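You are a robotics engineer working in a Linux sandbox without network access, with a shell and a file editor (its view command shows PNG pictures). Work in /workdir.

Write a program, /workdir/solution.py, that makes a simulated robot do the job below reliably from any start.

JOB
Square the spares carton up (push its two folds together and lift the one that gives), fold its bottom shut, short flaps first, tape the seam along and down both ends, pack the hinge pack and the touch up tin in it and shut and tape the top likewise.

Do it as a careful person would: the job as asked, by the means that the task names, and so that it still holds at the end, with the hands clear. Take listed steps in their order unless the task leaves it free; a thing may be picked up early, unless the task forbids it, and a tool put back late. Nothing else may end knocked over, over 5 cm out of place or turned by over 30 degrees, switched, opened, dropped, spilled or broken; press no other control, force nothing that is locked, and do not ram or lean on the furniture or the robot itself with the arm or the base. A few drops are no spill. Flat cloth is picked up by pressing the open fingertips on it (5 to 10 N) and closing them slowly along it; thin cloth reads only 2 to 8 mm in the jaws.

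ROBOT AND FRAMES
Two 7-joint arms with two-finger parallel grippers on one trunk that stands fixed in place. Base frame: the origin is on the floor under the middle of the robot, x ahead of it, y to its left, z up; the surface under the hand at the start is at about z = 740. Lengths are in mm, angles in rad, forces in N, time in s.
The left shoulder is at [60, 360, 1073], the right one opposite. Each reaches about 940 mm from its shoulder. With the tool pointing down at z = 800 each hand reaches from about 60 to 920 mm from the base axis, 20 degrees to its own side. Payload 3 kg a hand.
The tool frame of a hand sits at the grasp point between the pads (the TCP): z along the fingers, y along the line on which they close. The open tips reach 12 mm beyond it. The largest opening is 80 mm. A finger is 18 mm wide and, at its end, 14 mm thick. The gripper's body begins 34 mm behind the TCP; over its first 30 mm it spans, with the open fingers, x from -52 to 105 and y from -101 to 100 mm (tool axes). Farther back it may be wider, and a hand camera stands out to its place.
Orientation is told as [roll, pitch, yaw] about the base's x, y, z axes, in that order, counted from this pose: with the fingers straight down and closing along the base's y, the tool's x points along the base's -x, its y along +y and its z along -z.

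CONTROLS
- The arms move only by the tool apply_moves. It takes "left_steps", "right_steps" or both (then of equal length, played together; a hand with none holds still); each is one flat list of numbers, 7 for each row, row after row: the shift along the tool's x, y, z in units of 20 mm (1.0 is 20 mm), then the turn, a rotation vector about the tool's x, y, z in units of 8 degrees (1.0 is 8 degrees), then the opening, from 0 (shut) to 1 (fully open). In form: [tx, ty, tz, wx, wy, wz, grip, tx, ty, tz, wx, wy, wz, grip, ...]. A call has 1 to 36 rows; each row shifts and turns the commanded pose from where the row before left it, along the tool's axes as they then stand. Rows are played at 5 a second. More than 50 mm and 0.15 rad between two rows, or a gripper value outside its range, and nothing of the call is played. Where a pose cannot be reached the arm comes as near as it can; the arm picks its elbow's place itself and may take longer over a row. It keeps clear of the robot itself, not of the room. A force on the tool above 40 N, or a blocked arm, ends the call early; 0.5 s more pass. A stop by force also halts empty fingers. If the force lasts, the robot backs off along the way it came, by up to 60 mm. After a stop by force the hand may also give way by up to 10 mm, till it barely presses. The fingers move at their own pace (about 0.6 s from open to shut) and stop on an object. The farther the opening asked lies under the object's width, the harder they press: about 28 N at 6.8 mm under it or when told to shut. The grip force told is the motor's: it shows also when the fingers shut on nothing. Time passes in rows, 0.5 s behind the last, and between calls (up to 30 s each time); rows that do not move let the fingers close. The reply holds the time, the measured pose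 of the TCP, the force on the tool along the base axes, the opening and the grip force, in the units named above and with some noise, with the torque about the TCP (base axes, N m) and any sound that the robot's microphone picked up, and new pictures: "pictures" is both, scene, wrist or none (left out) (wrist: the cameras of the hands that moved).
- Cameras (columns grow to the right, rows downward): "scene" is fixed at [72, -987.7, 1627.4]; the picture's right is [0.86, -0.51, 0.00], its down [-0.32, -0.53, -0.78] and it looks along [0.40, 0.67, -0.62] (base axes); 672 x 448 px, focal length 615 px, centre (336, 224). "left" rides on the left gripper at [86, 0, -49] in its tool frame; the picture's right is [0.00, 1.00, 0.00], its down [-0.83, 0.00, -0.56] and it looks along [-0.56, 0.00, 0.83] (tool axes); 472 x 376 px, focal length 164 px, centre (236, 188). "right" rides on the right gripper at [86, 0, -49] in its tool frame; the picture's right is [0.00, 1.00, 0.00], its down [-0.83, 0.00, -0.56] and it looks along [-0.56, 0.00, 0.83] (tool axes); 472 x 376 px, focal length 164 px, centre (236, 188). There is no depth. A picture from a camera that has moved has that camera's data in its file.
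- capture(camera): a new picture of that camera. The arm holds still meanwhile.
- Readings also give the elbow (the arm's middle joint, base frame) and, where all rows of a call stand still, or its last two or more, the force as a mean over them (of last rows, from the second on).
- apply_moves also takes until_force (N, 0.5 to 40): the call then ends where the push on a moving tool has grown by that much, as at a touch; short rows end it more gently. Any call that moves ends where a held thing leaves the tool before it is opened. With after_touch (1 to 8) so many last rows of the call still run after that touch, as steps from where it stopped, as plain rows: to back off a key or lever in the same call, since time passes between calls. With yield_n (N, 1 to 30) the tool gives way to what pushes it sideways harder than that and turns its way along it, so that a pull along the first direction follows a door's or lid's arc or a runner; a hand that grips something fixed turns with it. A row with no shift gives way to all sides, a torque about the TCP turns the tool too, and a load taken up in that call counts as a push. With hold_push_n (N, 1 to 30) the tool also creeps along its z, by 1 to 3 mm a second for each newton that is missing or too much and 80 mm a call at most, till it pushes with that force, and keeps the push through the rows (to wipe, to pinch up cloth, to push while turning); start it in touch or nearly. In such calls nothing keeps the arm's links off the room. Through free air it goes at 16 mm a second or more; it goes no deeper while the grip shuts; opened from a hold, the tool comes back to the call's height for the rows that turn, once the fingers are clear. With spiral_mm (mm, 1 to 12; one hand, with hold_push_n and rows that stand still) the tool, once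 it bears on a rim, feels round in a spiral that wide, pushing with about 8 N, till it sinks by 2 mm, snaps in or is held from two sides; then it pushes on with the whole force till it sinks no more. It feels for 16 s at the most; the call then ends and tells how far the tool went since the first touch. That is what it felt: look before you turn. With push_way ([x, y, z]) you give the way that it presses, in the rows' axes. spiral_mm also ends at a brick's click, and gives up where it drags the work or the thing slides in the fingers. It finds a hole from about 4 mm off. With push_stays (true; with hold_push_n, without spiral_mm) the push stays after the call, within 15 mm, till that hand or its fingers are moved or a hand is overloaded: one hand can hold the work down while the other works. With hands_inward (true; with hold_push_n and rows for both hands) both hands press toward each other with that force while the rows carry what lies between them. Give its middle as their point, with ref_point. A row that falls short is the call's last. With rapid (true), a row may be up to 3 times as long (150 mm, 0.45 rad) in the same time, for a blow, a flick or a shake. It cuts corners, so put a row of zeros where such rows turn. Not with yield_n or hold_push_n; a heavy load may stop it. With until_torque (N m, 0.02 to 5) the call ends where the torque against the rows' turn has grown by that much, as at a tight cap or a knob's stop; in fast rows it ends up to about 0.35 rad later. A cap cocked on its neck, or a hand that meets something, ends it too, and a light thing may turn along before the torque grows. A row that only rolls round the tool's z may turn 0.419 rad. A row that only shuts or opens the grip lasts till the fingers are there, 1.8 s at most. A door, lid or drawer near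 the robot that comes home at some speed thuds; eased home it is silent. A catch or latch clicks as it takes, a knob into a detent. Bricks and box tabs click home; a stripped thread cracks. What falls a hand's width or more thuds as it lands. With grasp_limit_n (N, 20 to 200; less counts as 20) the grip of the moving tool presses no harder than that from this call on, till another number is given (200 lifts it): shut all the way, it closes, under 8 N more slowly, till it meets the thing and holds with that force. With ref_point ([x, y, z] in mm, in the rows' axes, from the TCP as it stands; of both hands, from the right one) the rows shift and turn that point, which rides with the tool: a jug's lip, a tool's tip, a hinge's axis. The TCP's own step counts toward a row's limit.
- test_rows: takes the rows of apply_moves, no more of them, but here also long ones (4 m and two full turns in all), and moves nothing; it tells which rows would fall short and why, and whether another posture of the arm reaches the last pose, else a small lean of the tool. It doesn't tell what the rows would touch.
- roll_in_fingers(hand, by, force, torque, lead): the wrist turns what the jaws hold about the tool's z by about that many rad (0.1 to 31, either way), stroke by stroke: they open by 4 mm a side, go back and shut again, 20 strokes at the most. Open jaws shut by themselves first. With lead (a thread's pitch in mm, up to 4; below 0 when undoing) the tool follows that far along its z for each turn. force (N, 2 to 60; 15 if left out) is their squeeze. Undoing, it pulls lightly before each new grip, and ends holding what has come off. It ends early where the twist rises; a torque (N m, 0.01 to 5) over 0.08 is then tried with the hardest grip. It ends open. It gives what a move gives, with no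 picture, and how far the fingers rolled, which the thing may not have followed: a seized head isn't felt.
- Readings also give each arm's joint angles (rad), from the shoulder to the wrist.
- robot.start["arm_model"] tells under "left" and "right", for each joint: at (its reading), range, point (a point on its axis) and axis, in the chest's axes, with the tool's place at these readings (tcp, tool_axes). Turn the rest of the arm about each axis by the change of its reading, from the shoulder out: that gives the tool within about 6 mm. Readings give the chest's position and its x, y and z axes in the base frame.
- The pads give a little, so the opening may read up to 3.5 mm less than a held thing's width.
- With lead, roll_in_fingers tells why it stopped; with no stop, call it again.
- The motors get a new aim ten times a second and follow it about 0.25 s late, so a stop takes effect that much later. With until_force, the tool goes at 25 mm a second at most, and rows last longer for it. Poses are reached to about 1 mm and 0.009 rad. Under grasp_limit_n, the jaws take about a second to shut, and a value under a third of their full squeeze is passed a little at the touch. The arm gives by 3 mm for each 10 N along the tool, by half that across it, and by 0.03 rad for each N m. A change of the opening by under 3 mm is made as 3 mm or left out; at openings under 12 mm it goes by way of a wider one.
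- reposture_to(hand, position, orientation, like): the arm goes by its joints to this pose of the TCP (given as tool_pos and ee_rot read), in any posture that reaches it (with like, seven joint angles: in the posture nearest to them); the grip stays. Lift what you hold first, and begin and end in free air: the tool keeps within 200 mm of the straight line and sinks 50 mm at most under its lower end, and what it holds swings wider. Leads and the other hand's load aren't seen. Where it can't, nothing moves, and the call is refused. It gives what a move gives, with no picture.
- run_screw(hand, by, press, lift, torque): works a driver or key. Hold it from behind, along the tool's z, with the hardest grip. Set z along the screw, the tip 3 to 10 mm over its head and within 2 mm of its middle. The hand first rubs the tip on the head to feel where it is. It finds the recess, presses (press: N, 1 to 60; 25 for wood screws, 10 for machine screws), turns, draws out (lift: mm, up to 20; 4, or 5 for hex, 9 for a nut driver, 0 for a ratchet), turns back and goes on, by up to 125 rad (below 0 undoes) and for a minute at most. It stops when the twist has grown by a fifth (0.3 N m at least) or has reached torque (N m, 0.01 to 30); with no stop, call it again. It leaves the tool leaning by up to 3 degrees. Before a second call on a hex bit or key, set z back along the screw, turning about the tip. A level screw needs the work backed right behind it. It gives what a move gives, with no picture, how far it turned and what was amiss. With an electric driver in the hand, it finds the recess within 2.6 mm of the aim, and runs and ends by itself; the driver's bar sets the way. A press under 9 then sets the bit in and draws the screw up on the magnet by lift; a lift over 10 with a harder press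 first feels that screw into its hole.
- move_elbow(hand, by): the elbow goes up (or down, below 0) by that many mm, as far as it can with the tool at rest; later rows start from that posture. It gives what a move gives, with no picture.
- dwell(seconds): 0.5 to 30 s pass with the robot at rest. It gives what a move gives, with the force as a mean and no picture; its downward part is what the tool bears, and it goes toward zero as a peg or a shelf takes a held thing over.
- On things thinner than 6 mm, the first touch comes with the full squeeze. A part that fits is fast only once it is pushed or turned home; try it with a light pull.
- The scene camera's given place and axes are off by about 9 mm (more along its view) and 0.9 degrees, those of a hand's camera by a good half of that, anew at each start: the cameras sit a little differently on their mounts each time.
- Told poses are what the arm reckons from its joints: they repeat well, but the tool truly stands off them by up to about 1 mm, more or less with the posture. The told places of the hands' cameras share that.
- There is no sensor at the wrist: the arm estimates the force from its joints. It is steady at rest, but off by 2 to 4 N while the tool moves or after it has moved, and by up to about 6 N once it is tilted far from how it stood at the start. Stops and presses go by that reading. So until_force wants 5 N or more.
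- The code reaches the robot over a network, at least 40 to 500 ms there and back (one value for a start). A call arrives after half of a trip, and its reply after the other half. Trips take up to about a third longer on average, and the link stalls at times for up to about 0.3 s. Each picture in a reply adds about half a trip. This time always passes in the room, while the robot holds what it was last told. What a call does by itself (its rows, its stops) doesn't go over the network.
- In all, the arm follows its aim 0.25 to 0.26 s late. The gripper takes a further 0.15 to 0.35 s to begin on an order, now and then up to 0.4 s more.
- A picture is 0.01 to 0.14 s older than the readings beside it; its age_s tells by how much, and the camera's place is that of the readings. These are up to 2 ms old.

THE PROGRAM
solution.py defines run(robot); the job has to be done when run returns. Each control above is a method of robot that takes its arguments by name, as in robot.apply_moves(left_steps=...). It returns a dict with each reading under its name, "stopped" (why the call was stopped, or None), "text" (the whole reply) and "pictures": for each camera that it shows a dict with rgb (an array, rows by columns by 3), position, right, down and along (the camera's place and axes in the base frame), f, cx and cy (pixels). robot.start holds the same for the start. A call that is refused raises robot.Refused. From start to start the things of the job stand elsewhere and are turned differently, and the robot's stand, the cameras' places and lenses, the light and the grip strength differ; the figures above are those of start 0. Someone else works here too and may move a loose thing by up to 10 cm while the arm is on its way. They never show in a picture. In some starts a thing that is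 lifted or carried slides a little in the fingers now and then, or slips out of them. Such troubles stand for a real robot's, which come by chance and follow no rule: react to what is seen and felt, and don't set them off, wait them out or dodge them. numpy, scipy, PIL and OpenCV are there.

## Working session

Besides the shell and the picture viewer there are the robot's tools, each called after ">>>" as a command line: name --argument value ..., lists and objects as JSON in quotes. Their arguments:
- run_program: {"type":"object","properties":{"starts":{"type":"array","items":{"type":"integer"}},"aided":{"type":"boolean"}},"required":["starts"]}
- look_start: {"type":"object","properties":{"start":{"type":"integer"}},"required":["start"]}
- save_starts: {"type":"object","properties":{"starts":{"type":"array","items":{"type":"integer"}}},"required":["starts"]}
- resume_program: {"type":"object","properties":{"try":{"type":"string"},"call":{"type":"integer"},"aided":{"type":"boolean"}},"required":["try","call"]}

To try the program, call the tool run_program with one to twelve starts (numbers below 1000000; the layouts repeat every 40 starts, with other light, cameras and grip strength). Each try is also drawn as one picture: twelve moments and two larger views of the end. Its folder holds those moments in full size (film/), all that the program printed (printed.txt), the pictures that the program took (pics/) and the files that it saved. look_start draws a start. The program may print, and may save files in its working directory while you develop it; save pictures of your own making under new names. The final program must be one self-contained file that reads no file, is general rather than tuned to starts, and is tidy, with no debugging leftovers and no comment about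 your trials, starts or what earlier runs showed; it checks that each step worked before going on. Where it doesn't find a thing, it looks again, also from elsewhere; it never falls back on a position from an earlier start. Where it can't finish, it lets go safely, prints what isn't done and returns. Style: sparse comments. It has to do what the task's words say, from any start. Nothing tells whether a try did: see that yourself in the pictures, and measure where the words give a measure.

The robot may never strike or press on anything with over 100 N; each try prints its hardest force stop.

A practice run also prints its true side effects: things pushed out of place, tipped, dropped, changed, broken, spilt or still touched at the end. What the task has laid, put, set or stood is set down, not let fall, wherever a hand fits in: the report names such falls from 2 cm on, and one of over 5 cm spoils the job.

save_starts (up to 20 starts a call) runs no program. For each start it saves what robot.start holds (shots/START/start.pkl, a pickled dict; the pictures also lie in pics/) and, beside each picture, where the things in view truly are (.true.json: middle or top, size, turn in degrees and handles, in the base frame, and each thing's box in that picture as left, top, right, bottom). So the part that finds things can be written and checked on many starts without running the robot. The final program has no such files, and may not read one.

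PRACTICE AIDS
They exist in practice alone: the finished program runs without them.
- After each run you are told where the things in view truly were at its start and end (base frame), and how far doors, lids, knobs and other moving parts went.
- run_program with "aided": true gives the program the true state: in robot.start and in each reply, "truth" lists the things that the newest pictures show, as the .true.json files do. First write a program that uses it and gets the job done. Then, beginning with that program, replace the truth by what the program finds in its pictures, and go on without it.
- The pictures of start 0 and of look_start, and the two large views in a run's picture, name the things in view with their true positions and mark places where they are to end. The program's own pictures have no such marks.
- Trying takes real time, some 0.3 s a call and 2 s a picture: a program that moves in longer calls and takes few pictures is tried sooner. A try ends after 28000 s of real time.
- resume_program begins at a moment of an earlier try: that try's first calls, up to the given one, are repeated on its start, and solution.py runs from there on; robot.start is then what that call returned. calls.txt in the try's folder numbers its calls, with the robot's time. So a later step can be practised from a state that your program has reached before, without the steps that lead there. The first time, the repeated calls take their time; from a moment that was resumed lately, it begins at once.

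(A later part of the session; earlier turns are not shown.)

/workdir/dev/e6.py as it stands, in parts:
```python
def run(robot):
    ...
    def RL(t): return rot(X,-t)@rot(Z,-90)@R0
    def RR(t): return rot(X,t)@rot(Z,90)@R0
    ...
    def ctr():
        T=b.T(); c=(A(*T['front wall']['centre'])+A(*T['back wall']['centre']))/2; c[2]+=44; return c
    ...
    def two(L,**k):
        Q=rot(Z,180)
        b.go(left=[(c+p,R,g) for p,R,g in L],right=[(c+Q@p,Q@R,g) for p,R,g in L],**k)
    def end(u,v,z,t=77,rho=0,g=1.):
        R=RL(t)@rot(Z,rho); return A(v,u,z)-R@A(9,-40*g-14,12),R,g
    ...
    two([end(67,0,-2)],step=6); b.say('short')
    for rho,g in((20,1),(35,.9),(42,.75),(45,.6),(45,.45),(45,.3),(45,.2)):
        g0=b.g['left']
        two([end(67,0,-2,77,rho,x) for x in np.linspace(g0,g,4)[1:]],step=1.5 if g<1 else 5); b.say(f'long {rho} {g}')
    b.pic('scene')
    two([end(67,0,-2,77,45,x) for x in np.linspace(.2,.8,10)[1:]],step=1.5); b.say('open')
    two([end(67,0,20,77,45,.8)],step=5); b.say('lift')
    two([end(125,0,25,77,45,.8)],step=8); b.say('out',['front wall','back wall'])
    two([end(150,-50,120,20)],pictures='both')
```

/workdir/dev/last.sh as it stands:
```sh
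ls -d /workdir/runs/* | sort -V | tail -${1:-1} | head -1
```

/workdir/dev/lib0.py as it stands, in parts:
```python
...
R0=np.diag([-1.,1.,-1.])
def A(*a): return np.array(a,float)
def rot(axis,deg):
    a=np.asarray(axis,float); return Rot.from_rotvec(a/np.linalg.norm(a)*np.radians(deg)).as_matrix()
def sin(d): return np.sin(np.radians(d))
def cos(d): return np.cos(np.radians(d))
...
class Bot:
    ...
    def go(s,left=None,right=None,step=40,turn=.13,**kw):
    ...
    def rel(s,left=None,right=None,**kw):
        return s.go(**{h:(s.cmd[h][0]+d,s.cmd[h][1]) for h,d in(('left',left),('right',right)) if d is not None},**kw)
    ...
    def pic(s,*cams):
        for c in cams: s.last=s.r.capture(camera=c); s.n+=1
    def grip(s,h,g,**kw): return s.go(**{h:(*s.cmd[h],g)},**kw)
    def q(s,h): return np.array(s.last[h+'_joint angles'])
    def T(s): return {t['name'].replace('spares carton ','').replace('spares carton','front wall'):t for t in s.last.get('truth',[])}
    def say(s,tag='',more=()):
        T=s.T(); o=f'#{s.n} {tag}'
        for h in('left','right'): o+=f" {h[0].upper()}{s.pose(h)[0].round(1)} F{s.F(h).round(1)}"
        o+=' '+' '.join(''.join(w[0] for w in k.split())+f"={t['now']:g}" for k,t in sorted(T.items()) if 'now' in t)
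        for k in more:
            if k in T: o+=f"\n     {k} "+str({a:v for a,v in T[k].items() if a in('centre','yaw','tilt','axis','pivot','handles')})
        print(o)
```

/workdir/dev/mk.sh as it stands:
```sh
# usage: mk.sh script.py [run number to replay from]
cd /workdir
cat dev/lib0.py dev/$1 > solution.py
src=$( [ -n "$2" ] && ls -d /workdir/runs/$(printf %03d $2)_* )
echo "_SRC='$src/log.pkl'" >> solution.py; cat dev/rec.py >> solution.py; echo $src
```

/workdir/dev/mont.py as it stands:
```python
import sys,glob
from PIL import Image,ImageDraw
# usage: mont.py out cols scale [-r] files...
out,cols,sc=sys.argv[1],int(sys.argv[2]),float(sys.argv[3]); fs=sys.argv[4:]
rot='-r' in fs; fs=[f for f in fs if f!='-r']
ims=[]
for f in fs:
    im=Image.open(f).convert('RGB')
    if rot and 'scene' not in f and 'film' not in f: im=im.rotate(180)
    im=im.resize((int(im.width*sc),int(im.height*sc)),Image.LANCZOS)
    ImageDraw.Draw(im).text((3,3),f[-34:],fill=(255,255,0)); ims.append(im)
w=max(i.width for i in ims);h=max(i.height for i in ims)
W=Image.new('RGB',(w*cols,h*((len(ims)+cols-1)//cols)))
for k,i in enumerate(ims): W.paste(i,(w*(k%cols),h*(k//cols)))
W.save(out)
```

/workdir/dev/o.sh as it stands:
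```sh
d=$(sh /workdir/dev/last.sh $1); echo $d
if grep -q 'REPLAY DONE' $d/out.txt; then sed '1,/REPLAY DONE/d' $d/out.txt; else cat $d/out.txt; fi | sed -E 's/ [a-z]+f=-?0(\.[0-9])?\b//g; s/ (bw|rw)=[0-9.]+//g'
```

```bash
cd /workdir
cat dev/e6.py > dev/e7.py; cat >> dev/e7.py <<'E'
    c=ctr()
    def carry(L,t=15,**k):
        def f(c,yaw,u,s):
            Q=rot(Z,yaw+s); return c+Q@(A(0,u,0)-RL(t)@e),Q@RL(t),.9
        b.go(left=[f(*a,0) for a in L],right=[f(*a,180) for a in L],**k)
    c=c-30*Z
    carry([(c+100*Z,0,130),(c,0,125)]); carry([(c,0,99)],step=5); b.say('sq',['front wall'])
    c1=A(600,-30,c[2])
    carry([(c+8*Z,0,99)],step=4)
    carry([(c1+8*Z,a,99) for a in range(0,91,6)],step=15); b.say('turned',['front wall'])
    carry([(c1,90,99)],step=4); carry([(c1,90,112)],step=4); b.say('rel',['front wall','back wall']); print(b.q('left'),b.q('right'))
    c=ctr()+5.75*Z
    b.go(left=(c+A(-130,0,100),rot(Z,90)@RL(15)),right=(c+A(115,0,110),rot(Z,180)@R0))
    Rh=rot(Z,90)@RL(30)
    def hold(z): return c+A(-75,0,z)-Rh@A(9,0,12),Rh,.85
    b.go(left=hold(80),right=(A(620,-250,1050),RR(0)))
    b.go(left=hold(-3),step=6); b.say('hold',['front wall'])
    b.go(right=(A(620,-350,950),R0),pictures='both')
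    g=b.T()['blue tape gun']; G=rot(Z,g['yaw']); o=A(*g['handles'][0])
    gx=50
    p=o+G@A(gx,0,-2); R=G@R0
    b.go(right=[(p+80*Z,R,.7),(p,R)],step=20); b.grip('right',0,grasp_limit_n=200)
    b.rel(right=60*Z,step=10); b.rel(right=200*Z)
    def gun(x,z,phi):
        G=rot(Y,phi)@rot(X,90)
        return c+A(x,0,z)-G@A(235-gx,-33.5,2),G@R0
    p,R=gun(120,100,45)
    b.go(right=[(p-200*Y,R),gun(135,40,100),gun(130,-50,100)],pictures='both');b.say('far')
    b.go(right=gun(105,-50,100),step=3,until_force=5); b.say('touch',['front wall','blue tape gun']); print(b.last['text'][:300])
E
sh dev/mk.sh e7.py 18
```

```text
/workdir/runs/018_start36
```

>>> resume_program --try "018_start36" --call 49 --aided true

```text
start 36: the program ran to its end; ended at 134 s after 9 calls; force stops 1, the hardest at 49 N; side effects: spares carton back bottom is still touched; spares carton front bottom is still touched; picture: runs/019_start36/film.png
truly, at the start (base frame, mm): spares carton middle [650.0, 40.0, 742.0], turned -90.0 degrees; hinge pack middle [604.0, 305.0, 760.0], turned -20.0 degrees; spares carton inside top [608.0, 40.0, 813.0], turned -90.0 degrees; touch up tin middle [780.0, 295.0, 769.0], turned -169.0 degrees; spares carton back bottom flap middle [566.0, -100.0, 751.0], turned to 0.0 degrees (shut 90.0, open 0.0); spares carton back wall middle [650.0, -100.0, 751.0], turned to 178.0 degrees (shut 90.0, open 0.0); thumb screw middle [535.0, 610.0, 758.0], turned -90.0 degrees; spares carton front bottom flap middle [566.0, 40.0, 742.0], turned to 0.0 degrees (shut 90.0, open 0.0); spares carton back top flap middle [734.0, -100.0, 751.0], turned to 0.0 degrees (shut 90.0, open 0.0); spares carton left bottom flap middle [570.0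, 70.0, 748.0], turned to 0.0 degrees (shut 90.0, open 0.0); spares carton left wall middle [650.0, 70.0, 748.0], turned to 2.0 degrees (shut 90.0, open 0.0); blue tape gun middle [659.0, -346.0, 769.0], turned 10.0 degrees; fault current switch middle [635.0, 640.0, 778.0], turned -90.0 degrees; spares carton front top flap middle [734.0, 40.0, 742.0], turned to 0.0 degrees (shut 90.0, open 0.0); spares carton left top flap middle [730.0, 70.0, 748.0], turned to 0.0 degrees (shut 90.0, open 0.0); circuit breaker middle [635.0, 575.0, 778.0], turned -90.0 degrees
truly, at the end (base frame, mm): spares carton middle [601.0, -87.0, 859.0], turned 0.0 degrees; hinge pack middle [604.0, 305.0, 760.0], turned -20.0 degrees; spares carton inside top [600.0, -16.0, 901.0], turned 0.0 degrees; touch up tin middle [780.0, 295.0, 769.0], turned -169.0 degrees; spares carton left bottom flap middle [534.0, -16.0, 907.0], turned to 84.2 degrees (shut 90.0, open 0.0); spares carton front bottom flap middle [601.0, -70.0, 938.0], turned to 29.9 degrees (shut 90.0, open 0.0); spares carton back bottom flap middle [600.0, 38.0, 938.0], turned to 30.9 degrees (shut 90.0, open 0.0); spares carton left wall middle [499.0, -16.0, 859.0], turned to 89.9 degrees (shut 90.0, open 0.0); spares carton right bottom flap middle [667.0, -16.0, 907.0], turned to 84.2 degrees (shut 90.0, open 0.0); spares carton back wall middle [600.0, 56.0, 859.0], turned to 90.1 degrees (shut 90.0, open 0.0); spares carton left top flap middle [499.0, -16.0, 779.0], turned to 0.0 degrees (shut 90.0, open 0.0); spares carton right wall middle [702.0, -15.0, 859.0], turned to 89.9 degrees (shut 90.0, open 0.0); spares carton front top flap middle [601.0, -86.0, 775.0], turned to 1.5 degrees (shut 90.0, open 0.0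); spares carton back top flap middle [600.0, 57.0, 775.0], turned to -1.2 degrees (shut 90.0, open 0.0); blue tape gun middle [659.0, -346.0, 769.0], turned 10.0 degrees
truly, parts that move: spares carton back bottom flap turns from 90 (shut) to 0 (open) degrees: 0 at the start, -14.3 to 68.3 on the way, 30.9 at the end; spares carton back wall turns from 90 (shut) to 0 (open) degrees: 178 at the start, 90.1 to 178 on the way, 90.1 at the end; spares carton front bottom flap turns from 90 (shut) to 0 (open) degrees: 0 at the start, -13.9 to 68.6 on the way, 29.9 at the end; spares carton back top flap turns from 90 (shut) to 0 (open) degrees: 0 at the start, -1.3 to 0.8 on the way, -1.2 at the end; spares carton left bottom flap turns from 90 (shut) to 0 (open) degrees: 0 at the start, 0 to 93.4 on the way, 84.2 at the end; spares carton left wall turns from 90 (shut) to 0 (open) degrees: 2 at the start, 2 to 89.9 on the way, 89.9 at the end; spares carton front top flap turns from 90 (shut) to 0 (open) degrees: 0 at the start, 0 to 1.6 on the way, 1.5 at the end; spares carton left top flap turns from 90 (shut) to 0 (open) degrees: 0 at the start, 0 to 0 on the way, 0 at the end
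CRASH
```

```bash
cd /workdir; sh dev/o.sh; d=$(sh dev/last.sh); python3 dev/mont.py v/a.png 3 1 -r $(ls $d/pics/*.png | tail -3)
```

```text
/workdir/runs/019_start36
#51 sq L[656.7 109.3 882.3] F[-1.6  9.3 -2. ] R[ 656.5 -120.5  881.5] F[-0.3 -9.1 -1.2] bbf=31.9 fbf=31.9 lbf=84.4 lw=89.9 rbf=84.4
     front wall {'centre': [585.0, -6.0, 859.0], 'yaw': -90.0, 'tilt': 90}
#53 turned L[484.7 -32.4 888.7] F[-15.2   0.6  -0.9] R[715.3 -31.3 892.1] F[14.2 -0.7 -1.7] bbf=29.7 fbf=29.5 lbf=84 lw=89.9 rbf=84
     front wall {'centre': [600.0, -86.0, 859.0], 'yaw': 0.0, 'tilt': 90}
#55 rel L[476.9 -31.6 882. ] F[-0.2 -0.8 -1. ] R[723.3 -29.3 881.9] F[ 1.1 -1.4 -2.6] bbf=29.6 fbf=29.5 lbf=84 lw=89.9 rbf=84
     front wall {'centre': [601.0, -86.0, 859.0], 'yaw': 0.0, 'tilt': 90}
     back wall {'centre': [600.0, 57.0, 859.0], 'axis': [0.0, 0.0, 1.0], 'pivot': [700.0, 56.0, 859.0]}
[ 0.57  0.31  0.18  2.25 -0.56  0.45  1.23] [ 0.3   1.06  0.26  0.88 -0.11  1.45 -2.65]
  [58] stopped in row 9 (left hand): the force on the tool passed its limit at 49 N (the readings are from after the stop); the commanded pose is now the measured one
Traceback (most recent call last):
  File "solution.py", line 211, in run
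    try: _run(_Rec(robot,_SRC))
         ~~~~^^^^^^^^^^^^^^^^^^
  File "solution.py", line 162, in run
    b.go(left=hold(-3),step=6); b.say('hold',['front wall'])
    ~~~~^^^^^^^^^^^^^^^^^^^^^^
  File "solution.py", line 56, in go
    assert 'passed its limit' not in s.last['text']
           ^^^^^^^^^^^^^^^^^^^^^^^^^^^^^^^^^^^^^^^^
AssertionError
```

View /workdir/v/a.png

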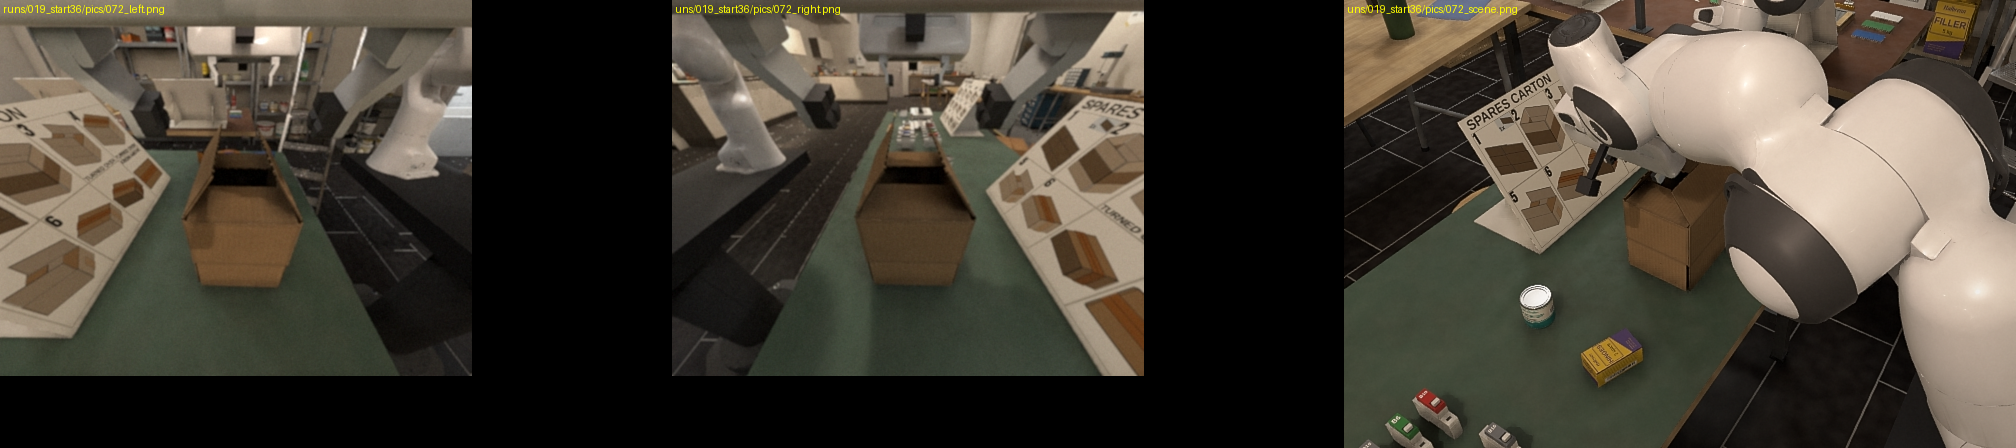

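```bash
cd /workdir; python3 - <<'E'
e=open('dev/e7.py').read()
e=e.replace("""    two([end(150,-50,120,20)],pictures='both')
""","""    def lng(u,v,z,rho,g=1.):
        R=RL(77)@rot(Z,rho); return A(v,u,z)-R@A(9,40*g,12),R,g
    two([lng(125,48,75,-25),lng(72,48,75,-25)],step=15)
    for v,z,rho in((46,40,-25),(42,22,-20),(40,4,0)):
        two([lng(72,v,z,rho)],step=5); b.say('crease',['front wall'])
    two([lng(72,40,60,0),lng(72,40,80,0)],step=6); b.say('up',['front wall'])
    two([end(150,-50,120,20)],pictures='both')
""")
e=e.replace("""    carry([(c+8*Z,0,99)],step=4)
    carry([(c1+8*Z,a,99) for a in range(0,91,6)],step=15); b.say('turned',['front wall'])
""","""    carry([(c+8*Z,0,99)],step=4); b.say('lift',['front wall'])
    carry([(c1+8*Z,0,99)],step=8); b.say('move',['front wall'])
    for a1 in(30,60,90):
        carry([(c1+8*Z,a,99) for a in range(a1-27,a1+1,3)],step=15); b.say('turned',['front wall'])
""").replace("Rh,.85","Rh,1.")
open('dev/e7.py','w').write(e)
E
sh dev/mk.sh e7.py 18
```

```text
/workdir/runs/018_start36
```

>>> resume_program --try "018_start36" --call 48 --aided true

```text
start 36: the program ran to its end; ended at 172 s after 25 calls; force stops 0; side effects: spares carton back bottom is still touched; spares carton front bottom is still touched; spares gun is still touched; picture: runs/020_start36/film.png
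truly, at the start (base frame, mm): spares carton middle [650.0, 40.0, 742.0], turned -90.0 degrees; hinge pack middle [604.0, 305.0, 760.0], turned -20.0 degrees; spares carton inside top [608.0, 40.0, 813.0], turned -90.0 degrees; touch up tin middle [780.0, 295.0, 769.0], turned -169.0 degrees; spares carton back bottom flap middle [566.0, -100.0, 751.0], turned to 0.0 degrees (shut 90.0, open 0.0); spares carton back wall middle [650.0, -100.0, 751.0], turned to 178.0 degrees (shut 90.0, open 0.0); thumb screw middle [535.0, 610.0, 758.0], turned -90.0 degrees; spares carton front bottom flap middle [566.0, 40.0, 742.0], turned to 0.0 degrees (shut 90.0, open 0.0); spares carton back top flap middle [734.0, -100.0, 751.0], turned to 0.0 degrees (shut 90.0, open 0.0); spares carton left bottom flap middle [570.0, 70.0, 748.0], turned to 0.0 degrees (shut 90.0, open 0.0); spares carton left wall middle [650.0, 70.0, 748.0], turned to 2.0 degrees (shut 90.0, open 0.0); blue tape gun middle [659.0, -346.0, 769.0], turned 10.0 degrees; fault current switch middle [635.0, 640.0, 778.0], turned -90.0 degrees; spares carton front top flap middle [734.0, 40.0, 742.0], turned to 0.0 degrees (shut 90.0, open 0.0); spares carton left top flap middle [730.0, 70.0, 748.0], turned to 0.0 degrees (shut 90.0, open 0.0); circuit breaker middle [635.0, 575.0, 778.0], turned -90.0 degrees
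truly, at the end (base frame, mm): spares carton middle [600.0, -95.0, 859.0], turned 0.0 degrees; hinge pack middle [604.0, 305.0, 760.0], turned -20.0 degrees; spares carton inside top [600.0, -23.0, 901.0], turned 0.0 degrees; touch up tin middle [780.0, 295.0, 769.0], turned -169.0 degrees; spares carton left bottom flap middle [534.0, -23.0, 904.0], turned to 88.7 degrees (shut 90.0, open 0.0); blue tape gun middle [788.0, -23.0, 991.0], turned -178.0 degrees; spares carton left wall middle [498.0, -23.0, 859.0], turned to 89.9 degrees (shut 90.0, open 0.0); spares carton front bottom flap middle [600.0, -61.0, 917.0], turned to 74.0 degrees (shut 90.0, open 0.0); spares carton back bottom flap middle [600.0, 14.0, 916.0], turned to 76.4 degrees (shut 90.0, open 0.0); spares carton back wall middle [600.0, 49.0, 859.0], turned to 90.1 degrees (shut 90.0, open 0.0); spares carton right bottom flap middle [666.0, -23.0, 904.0], turned to 88.7 degrees (shut 90.0, open 0.0); spares carton left top flap middle [498.0, -23.0, 779.0], turned to 0.0 degrees (shut 90.0, open 0.0); spares carton front top flap middle [600.0, -94.0, 775.0], turned to 0.8 degrees (shut 90.0, open 0.0); spares carton back top flap middle [600.0, 49.0, 775.0], turned to 0.0 degrees (shut 90.0, open 0.0); spares carton right wall middle [702.0, -23.0, 859.0], turned to 89.9 degrees (shut 90.0, open 0.0); spares carton leaflet middle [989.0, -40.0, 873.0], turned -90.0 degrees
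truly, parts that move: spares carton back bottom flap turns from 90 (shut) to 0 (open) degrees: 0 at the start, -14.3 to 87.8 on the way, 76.4 at the end; spares carton back wall turns from 90 (shut) to 0 (open) degrees: 178 at the start, 90.1 to 178 on the way, 90.1 at the end; spares carton front bottom flap turns from 90 (shut) to 0 (open) degrees: 0 at the start, -13.9 to 88 on the way, 74 at the end; spares carton back top flap turns from 90 (shut) to 0 (open) degrees: 0 at the start, -0.9 to 0.8 on the way, 0 at the end; spares carton left bottom flap turns from 90 (shut) to 0 (open) degrees: 0 at the start, 0 to 93.4 on the way, 88.7 at the end; spares carton left wall turns from 90 (shut) to 0 (open) degrees: 2 at the start, 2 to 89.9 on the way, 89.9 at the end; spares carton front top flap turns from 90 (shut) to 0 (open) degrees: 0 at the start, -0.1 to 1.1 on the way, 0.8 at the end; spares carton left top flap turns from 90 (shut) to 0 (open) degrees: 0 at the start, 0 to 0 on the way, 0 at the end
```

```bash
cd /workdir; sh dev/o.sh; d=$(sh dev/last.sh); python3 dev/mont.py v/a.png 3 .9 -r $(ls $d/pics/*.png | tail -3)
```

```text
/workdir/runs/020_start36
#48 out L[681.9 123.3 968.4] F[-3.   0.4 -5.5] R[ 628.3 -132.5  968.3] F[-0.6  0.5 -1. ] bbf=33.7 fbf=32.8 lbf=87.9 lw=87.7 rbf=87.9
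     front wall {'centre': [584.0, -5.0, 859.0], 'yaw': -88.0, 'tilt': 90}
     back wall {'centre': [728.0, -6.0, 859.0], 'axis': [0.0, 0.0, 1.0], 'pivot': [729.0, -106.0, 859.0]}
#50 crease L[669.5  73.2 969.8] F[-1.6  0.4 -3.3] R[641.2 -82.4 969.6] F[-0.8 -0.5  1.5] bbf=35.8 fbf=34.7 lbf=87.9 lw=87.7 rbf=88
     front wall {'centre': [584.0, -5.0, 859.0], 'yaw': -88.0, 'tilt': 90}
#51 crease L[662.8  74.2 950.8] F[-2.   0.5  2. ] R[647.6 -82.8 950.6] F[-1.6 -0.7  6.1] bbf=57.5 fbf=54.9 lbf=88.6 lw=87.7 rbf=88.7
     front wall {'centre': [585.0, -5.0, 859.0], 'yaw': -88.0, 'tilt': 90}
#52 crease L[655.4  76.5 920.9] F[-1.1  0.8  3.4] R[655.1 -85.2 921.2] F[-1.   0.3  8. ] bbf=87.8 fbf=88 lbf=89.6 lw=87.7 rbf=89.6
     front wall {'centre': [585.0, -5.0, 859.0], 'yaw': -88.0, 'tilt': 90}
#53 up L[655.   76.9 994.2] F[-2.2  2.2 -6.8] R[655.  -86.3 994. ] F[-0.5 -0.4 -1.2] bbf=42 fbf=42.1 lbf=87.4 lw=88.5 rbf=87.5
     front wall {'centre': [584.0, -3.0, 859.0], 'yaw': -90.0, 'tilt': 90}
#56 sq L[657.6 109.3 881.6] F[-2.   8.6 -0.3] R[ 657.  -120.4  881.8] F[ -0.9 -11.   -1.2] bbf=40.9 fbf=41 lbf=85.8 lw=89.9 rbf=85.8
     front wall {'centre': [584.0, -6.0, 859.0], 'yaw': -90.0, 'tilt': 90}
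#57 lift L[657.  109.2 889.5] F[-0.7  7.7 -1.4] R[ 656.8 -120.5  890. ] F[ -0.5 -10.4  -1.6] bbf=40.7 fbf=40.8 lbf=85.7 lw=89.9 rbf=85.7
     front wall {'centre': [584.0, -6.0, 859.0], 'yaw': -90.0, 'tilt': 90}
#58 move L[601.5  84.6 889.3] F[ 0.6  9.1 -0.9] R[ 600.7 -145.   890.1] F[ 0.8 -9.9 -1.6] bbf=38.9 fbf=38.7 lbf=85.5 lw=89.9 rbf=85.5
     front wall {'centre': [539.0, -30.0, 859.0], 'yaw': -90.0, 'tilt': 90}
#59 turned L[543.6  68.3 889.8] F[-4.8  7.7 -1.4] R[ 657.9 -131.6  891.2] F[ 4.7 -9.1 -0.9] bbf=38.7 fbf=38.6 lbf=85.5 lw=89.9 rbf=85.5
     front wall {'centre': [546.0, -63.0, 859.0], 'yaw': -60.0, 'tilt': 90}
#60 turned L[501.2  26.4 889.3] F[-9.6  4.5 -1.3] R[699.8 -90.5 891.4] F[ 9.5 -5.8  0.7] bbf=38.5 fbf=38.4 lbf=85.4 lw=89.9 rbf=85.4
     front wall {'centre': [569.0, -86.0, 859.0], 'yaw': -30.0, 'tilt': 90}
#61 turned L[484.6 -31.  890.1] F[-11.2  -0.6  -0.9] R[715.1 -32.8 892.8] F[11.2 -0.5 -2.1] bbf=38.3 fbf=38.2 lbf=85.4 lw=89.9 rbf=85.4
     front wall {'centre': [600.0, -94.0, 859.0], 'yaw': 0.0, 'tilt': 90}
#63 rel L[475.8 -30.1 883.1] F[ 1.1 -1.2 -2.3] R[723.9 -31.  883.2] F[-0.7 -0.7 -1.9] bbf=38.3 fbf=38.2 lbf=85.4 lw=89.9 rbf=85.4
     front wall {'centre': [600.0, -94.0, 859.0], 'yaw': 0.0, 'tilt': 90}
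     back wall {'centre': [600.0, 49.0, 859.0], 'axis': [0.0, 0.0, 1.0], 'pivot': [700.0, 48.0, 859.0]}
[ 0.55  0.31  0.21  2.25 -0.58  0.45  1.25] [ 0.31  1.07  0.25  0.86 -0.1   1.47 -2.66]
#66 hold L[526.6 -24.3 928.5] F[ 0.4 -2.  13.3] R[ 621.  -251.8 1050.9] F[ 1.3 -0.1 -1.3] bbf=81 fbf=79.9 lbf=89 lw=89.9 rbf=89
     front wall {'centre': [600.0, -95.0, 859.0], 'yaw': 0.0, 'tilt': 90}
#72 far L[526.5 -24.2 927.7] F[ 0.2 -2.1 11.2] R[ 795.1  -21.5 1036.3] F[-0.4 -0.7 -3.2] bbf=82.5 fbf=81.5 lbf=89.1 lw=89.9 rbf=89.2
  [73] heard: rip | stopped in row 9 (right hand): touch
#73 touch L[526.1 -24.9 931.8] F[-0.3 -1.3  5.8] R[ 777.5  -21.1 1035.7] F[ 1.9 -1.2 -4.4] bbf=76.4 fbf=74 lbf=88.7 lw=89.9 rbf=88.7
     front wall {'centre': [600.0, -95.0, 859.0], 'yaw': 0.0, 'tilt': 90}
     blue tape gun {'centre': [788.0, -23.0, 991.0], 'yaw': -178.0, 'tilt': 90, 'handles': [[785.0, -22.0, 1086.0]]}
clock: 172.0
left_tool_pos: [526.1, -24.9, 931.8]
left_ee_rot: [-0.009, -0.53, 0.009]
left_wrist_force: [-0.3, -1.3, 5.8]
left_ft_torque: [0.16, -0.12, 0.03]
left_gripper_width: 80.0
left_grasp_force: 0.1
left_joint angles: [0.538, 0.265, 0.159, 2.201, -1.0, 0.435, 1.564]
left_elbow: [192.0, 266.0, 
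```

View /workdir/v/a.png

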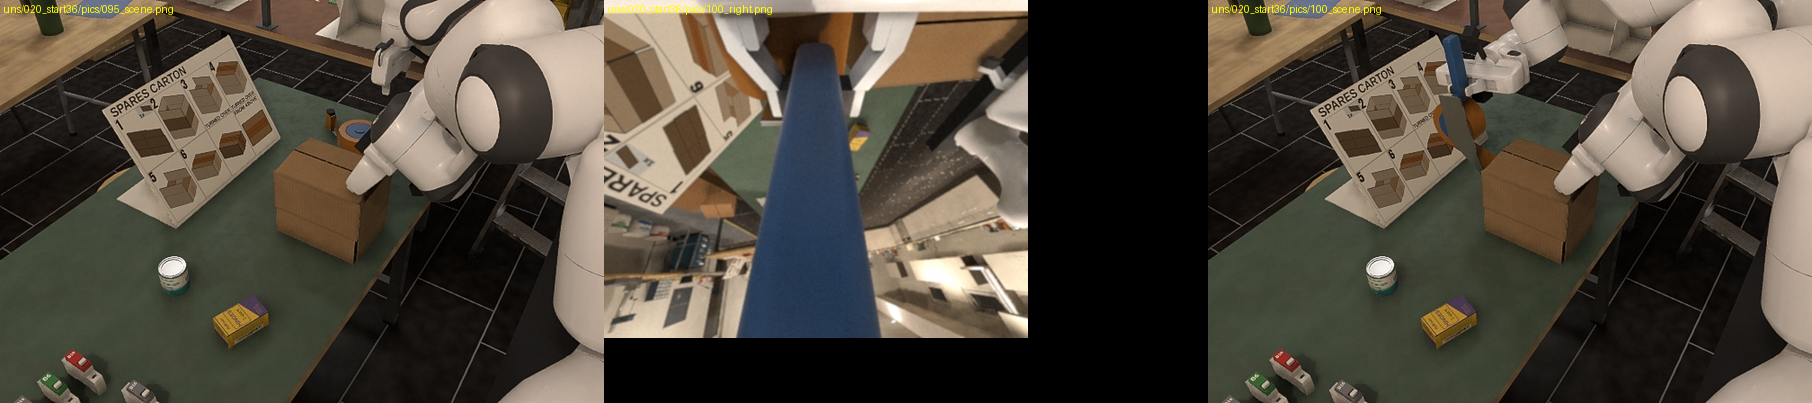

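```bash
cd /workdir
python3 - <<'E'
e=open('dev/e7.py').read()
head=e[:e.index("    b.go(right=gun(105,-50,100)")]
open('dev/h7.py','w').write(head)
open('dev/e8.py','w').write(head+'''    b.go(left=(*hold(-7)[:2],.6),step=2); b.say('hold')
    b.go(right=gun(109,-50,100),step=3); b.say('touch',['front wall'])
    b.go(right=gun(109,-25,100),step=5); b.say('up')
    b.go(right=gun(109,0,100),step=5); b.say('up')
    b.go(right=[gun(102+7*cos(a),7*sin(a),100) for a in(30,60,90)],step=5); b.say('corner')
    b.go(right=gun(70,7,95),step=5,pictures='scene'); b.say('top')
    b.go(right=gun(30,7,90),step=5,pictures='scene'); b.say('top',['front wall']); b.pic('left')
    b.go(left=hold(60)[:2],step=8); b.say('left off')
    def side(z): return c+A(-20,55,z)-RL(35)@A(9,0,12),RL(35),1.
    b.go(left=[(c+A(-130,160,90),RL(35)),side(40)]); b.go(left=side(-7),step=6,pictures='both'); b.say('side')
    b.go(right=gun(-30,7,70),step=8); b.say('top')
    b.go(right=gun(-102,7,25),step=8,pictures='scene'); b.say('top',['front wall'])
    b.go(right=[gun(-102+7*cos(a),7*sin(a),25) for a in(120,150,180)],step=5); b.say('corner')
    b.go(right=gun(-109,-25,25),step=5); b.say('down')
    b.go(right=gun(-109,-50,25),step=5,pictures='scene'); b.say('down',['front wall'])
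    for x in(-120,-140,-170):
        b.go(right=gun(x,-50,25),step=5,pictures='scene'); b.say('away')
''')
E
sh dev/mk.sh e8.py 20
```

```text
/workdir/runs/020_start36
```

>>> resume_program --try "020_start36" --call 72 --aided true

```text
start 36: the program ran to its end; ended at 212 s after 19 calls; force stops 0; side effects: spares carton back bottom is still touched; picture: runs/021_start36/film.png
truly, at the start (base frame, mm): spares carton middle [650.0, 40.0, 742.0], turned -90.0 degrees; hinge pack middle [604.0, 305.0, 760.0], turned -20.0 degrees; spares carton inside top [608.0, 40.0, 813.0], turned -90.0 degrees; touch up tin middle [780.0, 295.0, 769.0], turned -169.0 degrees; spares carton back bottom flap middle [566.0, -100.0, 751.0], turned to 0.0 degrees (shut 90.0, open 0.0); spares carton back wall middle [650.0, -100.0, 751.0], turned to 178.0 degrees (shut 90.0, open 0.0); thumb screw middle [535.0, 610.0, 758.0], turned -90.0 degrees; spares carton front bottom flap middle [566.0, 40.0, 742.0], turned to 0.0 degrees (shut 90.0, open 0.0); spares carton back top flap middle [734.0, -100.0, 751.0], turned to 0.0 degrees (shut 90.0, open 0.0); spares carton left bottom flap middle [570.0, 70.0, 748.0], turned to 0.0 degrees (shut 90.0, open 0.0); spares carton left wall middle [650.0, 70.0, 748.0], turned to 2.0 degrees (shut 90.0, open 0.0); blue tape gun middle [659.0, -346.0, 769.0], turned 10.0 degrees; fault current switch middle [635.0, 640.0, 778.0], turned -90.0 degrees; spares carton front top flap middle [734.0, 40.0, 742.0], turned to 0.0 degrees (shut 90.0, open 0.0); spares carton left top flap middle [730.0, 70.0, 748.0], turned to 0.0 degrees (shut 90.0, open 0.0); circuit breaker middle [635.0, 575.0, 778.0],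 turned -90.0 degrees
truly, at the end (base frame, mm): spares carton middle [600.0, -90.0, 859.0], turned 0.0 degrees; hinge pack middle [604.0, 305.0, 760.0], turned -20.0 degrees; touch up tin middle [780.0, 295.0, 769.0], turned -169.0 degrees; spares carton back bottom flap middle [600.0, 19.0, 913.0], turned to 80.8 degrees (shut 90.0, open 0.0); spares carton left bottom flap middle [533.0, -18.0, 904.0], turned to 89.0 degrees (shut 90.0, open 0.0); spares carton back wall middle [600.0, 54.0, 859.0], turned to 90.4 degrees (shut 90.0, open 0.0); spares carton front bottom flap middle [600.0, -64.0, 932.0], turned to 46.6 degrees (shut 90.0, open 0.0); spares carton left wall middle [498.0, -18.0, 859.0], turned to 89.6 degrees (shut 90.0, open 0.0); spares carton back top flap middle [600.0, 51.0, 775.0], turned to 4.2 degrees (shut 90.0, open 0.0); spares carton left top flap middle [498.0, -19.0, 779.0], turned to 0.0 degrees (shut 90.0, open 0.0); blue tape gun middle [658.0, -348.0, 769.0], turned 10.0 degrees; spares carton leaflet middle [989.0, -40.0, 873.0], turned -90.0 degrees
truly, parts that move: spares carton back bottom flap turns from 90 (shut) to 0 (open) degrees: 0 at the start, 0 to 87.8 on the way, 80.8 at the end; spares carton back wall turns from 90 (shut) to 0 (open) degrees: 178 at the start, 90.1 to 178 on the way, 90.4 at the end; spares carton front bottom flap turns from 90 (shut) to 0 (open) degrees: 0 at the start, 0 to 88 on the way, 46.6 at the end; spares carton back top flap turns from 90 (shut) to 0 (open) degrees: 0 at the start, -0.9 to 4.3 on the way, 4.2 at the end; spares carton left bottom flap turns from 90 (shut) to 0 (open) degrees: 0 at the start, 0 to 89.6 on the way, 89 at the end; spares carton left wall turns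 from 90 (shut) to 0 (open) degrees: 2 at the start, 2 to 89.9 on the way, 89.6 at the end; spares carton front top flap turns from 90 (shut) to 0 (open) degrees: 0 at the start, -0.1 to 0.9 on the way, 0.9 at the end; spares carton left top flap turns from 90 (shut) to 0 (open) degrees: 0 at the start, 0 to 0 on the way, 0 at the end
```

```bash
cd /workdir; sh dev/o.sh; d=$(sh dev/last.sh); python3 dev/mont.py v/a.png 3 .9 -r $(ls $d/pics/*.png | tail -9)
```

```text
/workdir/runs/021_start36
#72 far L[526.5 -24.2 927.7] F[ 0.2 -2.1 11.2] R[ 795.1  -21.5 1036.3] F[-0.4 -0.7 -3.2] bbf=82.5 fbf=81.5 lbf=89.1 lw=89.9 rbf=89.2
#73 hold L[526.3 -25.  928.5] F[ 0.  -1.8  6.7] R[ 794.7  -20.8 1024.4] F[-0.4  0.  -0.3] bbf=83.7 fbf=82.6 lbf=89.2 lw=89.8 rbf=89.2
#74 touch L[526.3 -24.7 927.3] F[-0.8 -1.9  5.2] R[ 773.8  -20.9 1025.4] F[-0.2 -0.5 -0.1] bbf=85.6 fbf=84.7 lbf=89.4 lw=89.8 rbf=89.4
     front wall {'centre': [600.0, -94.0, 859.0], 'yaw': 0.0, 'tilt': 90}
#75 up L[526.3 -24.7 927.3] F[-1.1 -1.6  5.6] R[ 772.9  -21.2 1049.9] F[-0.3  0.  -0.3] bbf=85.6 fbf=84.7 lbf=89.4 lw=89.8 rbf=89.4
#76 up L[526.3 -24.7 927.3] F[-1.3 -1.2  5.6] R[ 773.2  -21.9 1075.1] F[-1.  -0.2 -1.3] bbf=85.6 fbf=84.7 lbf=89.4 lw=89.8 rbf=89.4
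#77 corner L[526.3 -24.7 927.3] F[-0.8 -1.5  5.4] R[ 765.9  -21.  1081.7] F[-0.5 -0.5 -1.1] bbf=85.6 fbf=84.7 lbf=89.4 lw=89.8 rbf=89.4
#78 top L[526.4 -24.7 927.3] F[-1.5 -1.3  5.4] R[ 719.   -21.2 1086.8] F[ 0.4 -0.1 -0.8] bbf=85.6 fbf=84.8 lbf=89.4 lw=89.8 rbf=89.4
#79 top L[526.4 -24.7 927.3] F[-2.  -1.1  6.1] R[ 662.2  -21.7 1090.3] F[-0.5 -1.  -0.8] bbf=85.6 fbf=84.8 lbf=89.4 lw=89.8 rbf=89.4
     front wall {'centre': [600.0, -94.0, 859.0], 'yaw': 0.0, 'tilt': 90}
#81 left off L[526.5 -23.9 990.5] F[-1.4 -1.7 -3. ] R[ 662.5  -21.8 1090. ] F[-0.4 -1.2 -0.8] bbf=47.6 fbf=46.6 lbf=86.5 lw=89.8 rbf=86.6
#83 side L[579.8  30.2 927.7] F[-2.8 -0.7  7.2] R[ 662.3  -21.6 1090.1] F[-0.3 -0.7  0.4] bbf=79.5 btf=3.7 fbf=46.6 lbf=88.9 lw=89.7 rbf=89
#84 top L[579.5  30.9 927.2] F[-1.7 -1.8  6.4] R[ 536.8  -22.  1091.2] F[ 1.4 -0.4  0.6] bbf=80.8 btf=4.3 fbf=46.6 lbf=89 lw=89.7 rbf=89.1
#85 top L[579.5  31.  927.2] F[-1.4 -1.6  6.2] R[ 343.2  -23.1 1014.1] F[-0.2  0.7  0.5] bbf=80.7 btf=4.3 fbf=46.6 lbf=89 lw=89.7 rbf=89.1
     front wall {'centre': [600.0, -90.0, 859.0], 'yaw': 0.0, 'tilt': 90}
#86 corner L[579.5  30.9 927.2] F[-1.5 -1.3  6.5] R[ 336.6  -23.1 1006.9] F[-0.2 -0.6  0.8] bbf=80.8 btf=4.3 fbf=46.6 lbf=89 lw=89.7 rbf=89.1
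#87 down L[579.5  31.  927.2] F[-1.4 -1.5  6.5] R[336.  -23.3 982.2] F[-0.2 -0.3 -0.1] bbf=80.8 btf=4.3 fbf=46.6 lbf=89 lw=89.6 rbf=89.1
#88 down L[579.5  30.9 927.2] F[-1.7 -1.8  6.7] R[335.9 -23.3 957.6] F[-0.2  0.7  1.2] bbf=80.9 btf=4.2 fbf=46.6 lbf=89 lw=89.6 rbf=89.1
     front wall {'centre': [600.0, -90.0, 859.0], 'yaw': 0.0, 'tilt': 90}
#89 away L[579.5  31.  927.2] F[-1.5 -1.5  6.6] R[325.  -23.  957.7] F[ 0.4 -0.2  1.1] bbf=80.9 btf=4.2 fbf=46.6 lbf=89 lw=89.6 rbf=89.1
#90 away L[579.5  30.9 927.2] F[-1.3 -1.3  6.6] R[305.2 -23.1 957.6] F[-0.6 -1.3  1.9] bbf=80.8 btf=4.2 fbf=46.6 lbf=89 lw=89.6 rbf=89.1
#91 away L[579.5  30.9 927.2] F[-1.3 -1.6  6.6] R[275.9 -23.2 957.8] F[-0.3  0.2  1.2] bbf=80.8 btf=4.2 fbf=46.6 lbf=89 lw=89.6 rbf=89.1
```

View /workdir/v/a.png

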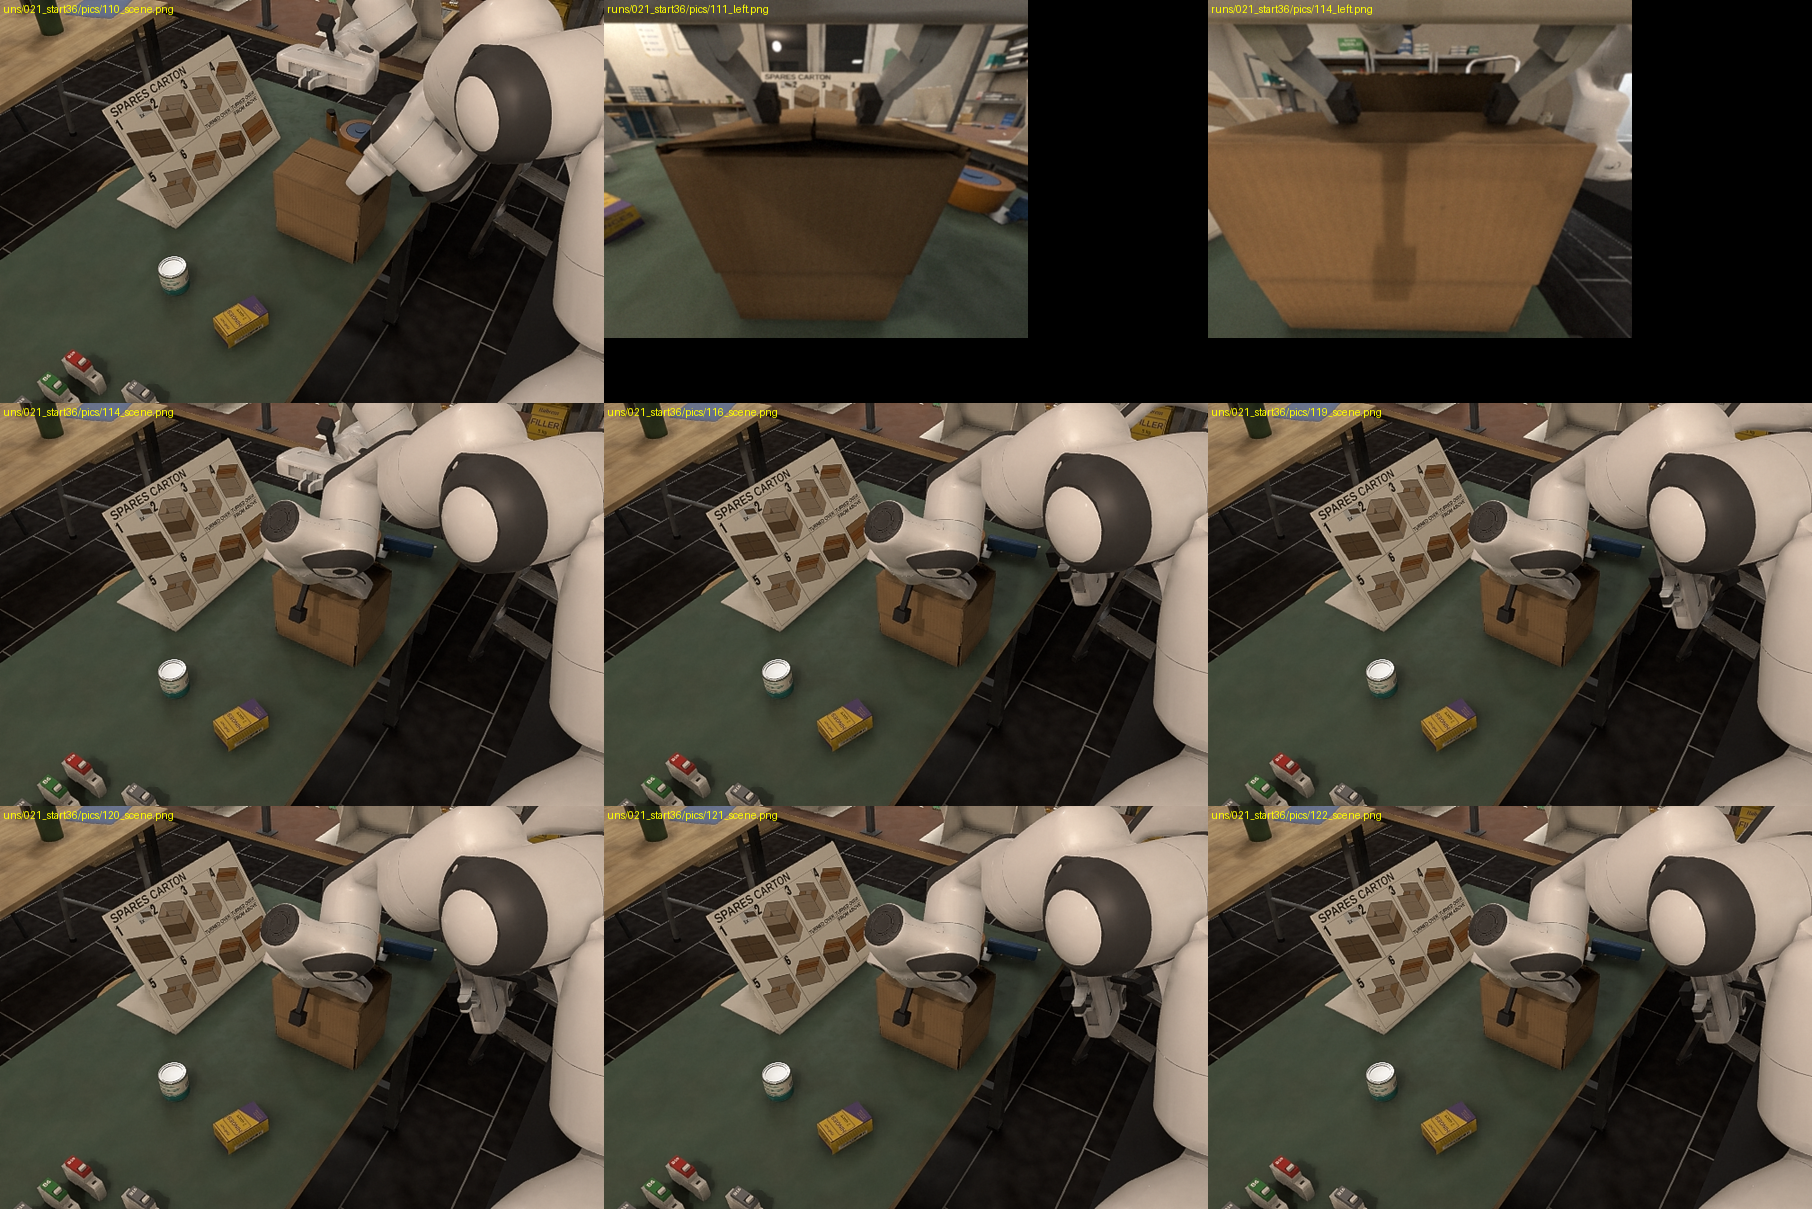

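```bash
cd /workdir; sed -n '45,52p;64,75p' runs/020_start36/calls.txt | cut -c1-220; echo; sed -n '1,3p;45,52p;64,75p' runs/021_start36/calls.txt | cut -c1-220; cat runs/021_start36/printed.txt; grep REPLAY runs/02[01]*/out.txt
```

```text
45 102.9 s capture
46 107.2 s apply_moves
47 108.9 s apply_moves
48 111.9 s apply_moves
49 115.5 s apply_moves
50 117.7 s apply_moves
51 119.3 s apply_moves
52 121.4 s apply_moves
64 145.8 s apply_moves
65 149.0 s apply_moves
66 152.4 s apply_moves
67 155.7 s apply_moves
68 158.4 s apply_moves
69 160.3 s apply_moves
70 162.2 s apply_moves
71 163.8 s apply_moves
72 169.5 s apply_moves
73 172.0 s apply_moves

1 4.5 s apply_moves
2 7.7 s apply_moves
3 9.5 s apply_moves
45 102.9 s capture
46 107.2 s apply_moves
47 108.9 s apply_moves
48 111.9 s apply_moves
49 115.5 s apply_moves
50 117.7 s apply_moves
51 119.3 s apply_moves
52 121.4 s apply_moves
64 145.8 s apply_moves
65 149.0 s apply_moves
66 152.4 s apply_moves
67 155.7 s apply_moves
68 158.4 s apply_moves
69 160.3 s apply_moves
70 162.4 s apply_moves
71 164.0 s apply_moves
72 169.6 s apply_moves
73 171.1 s apply_moves
74 173.1 s apply_moves
75 174.7 s apply_moves
runs/020_start36/out.txt:REPLAY (0.0, 48) 50
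runs/020_start36/out.txt:REPLAY DONE
runs/021_start36/out.txt:REPLAY (0.09999999999999432, 72) 74
runs/021_start36/out.txt:REPLAY DONE
```

```bash
cd /workdir; python3 - <<'E'
for f in('dev/h7.py','dev/e8.py'):
    e=open(f).read()
    a=e.index("    g=b.T()['blue tape gun']"); z=e.index("    def gun(x,z,phi)")
    e=e[:a]+'''    gx=50
    for k in range(4):
        g=b.T()['blue tape gun']; G=rot(Z,g['yaw']); o=A(*g['handles'][0])
        p=o+G@A(gx,0,-2); R=G@R0
        b.go(right=[(p+80*Z,R,.7),(p,R)],step=20); b.grip('right',0,grasp_limit_n=200)
        b.rel(right=60*Z,step=8); b.rel(right=200*Z,step=25)
        print('gun',b.last['right_gripper_width'],b.last['right_grasp_force'])
        if b.last['right_gripper_width']>15: break
'''+e[z:]
    open(f,'w').write(e)
E
sh dev/mk.sh e8.py 20
```

```text
/workdir/runs/020_start36
```

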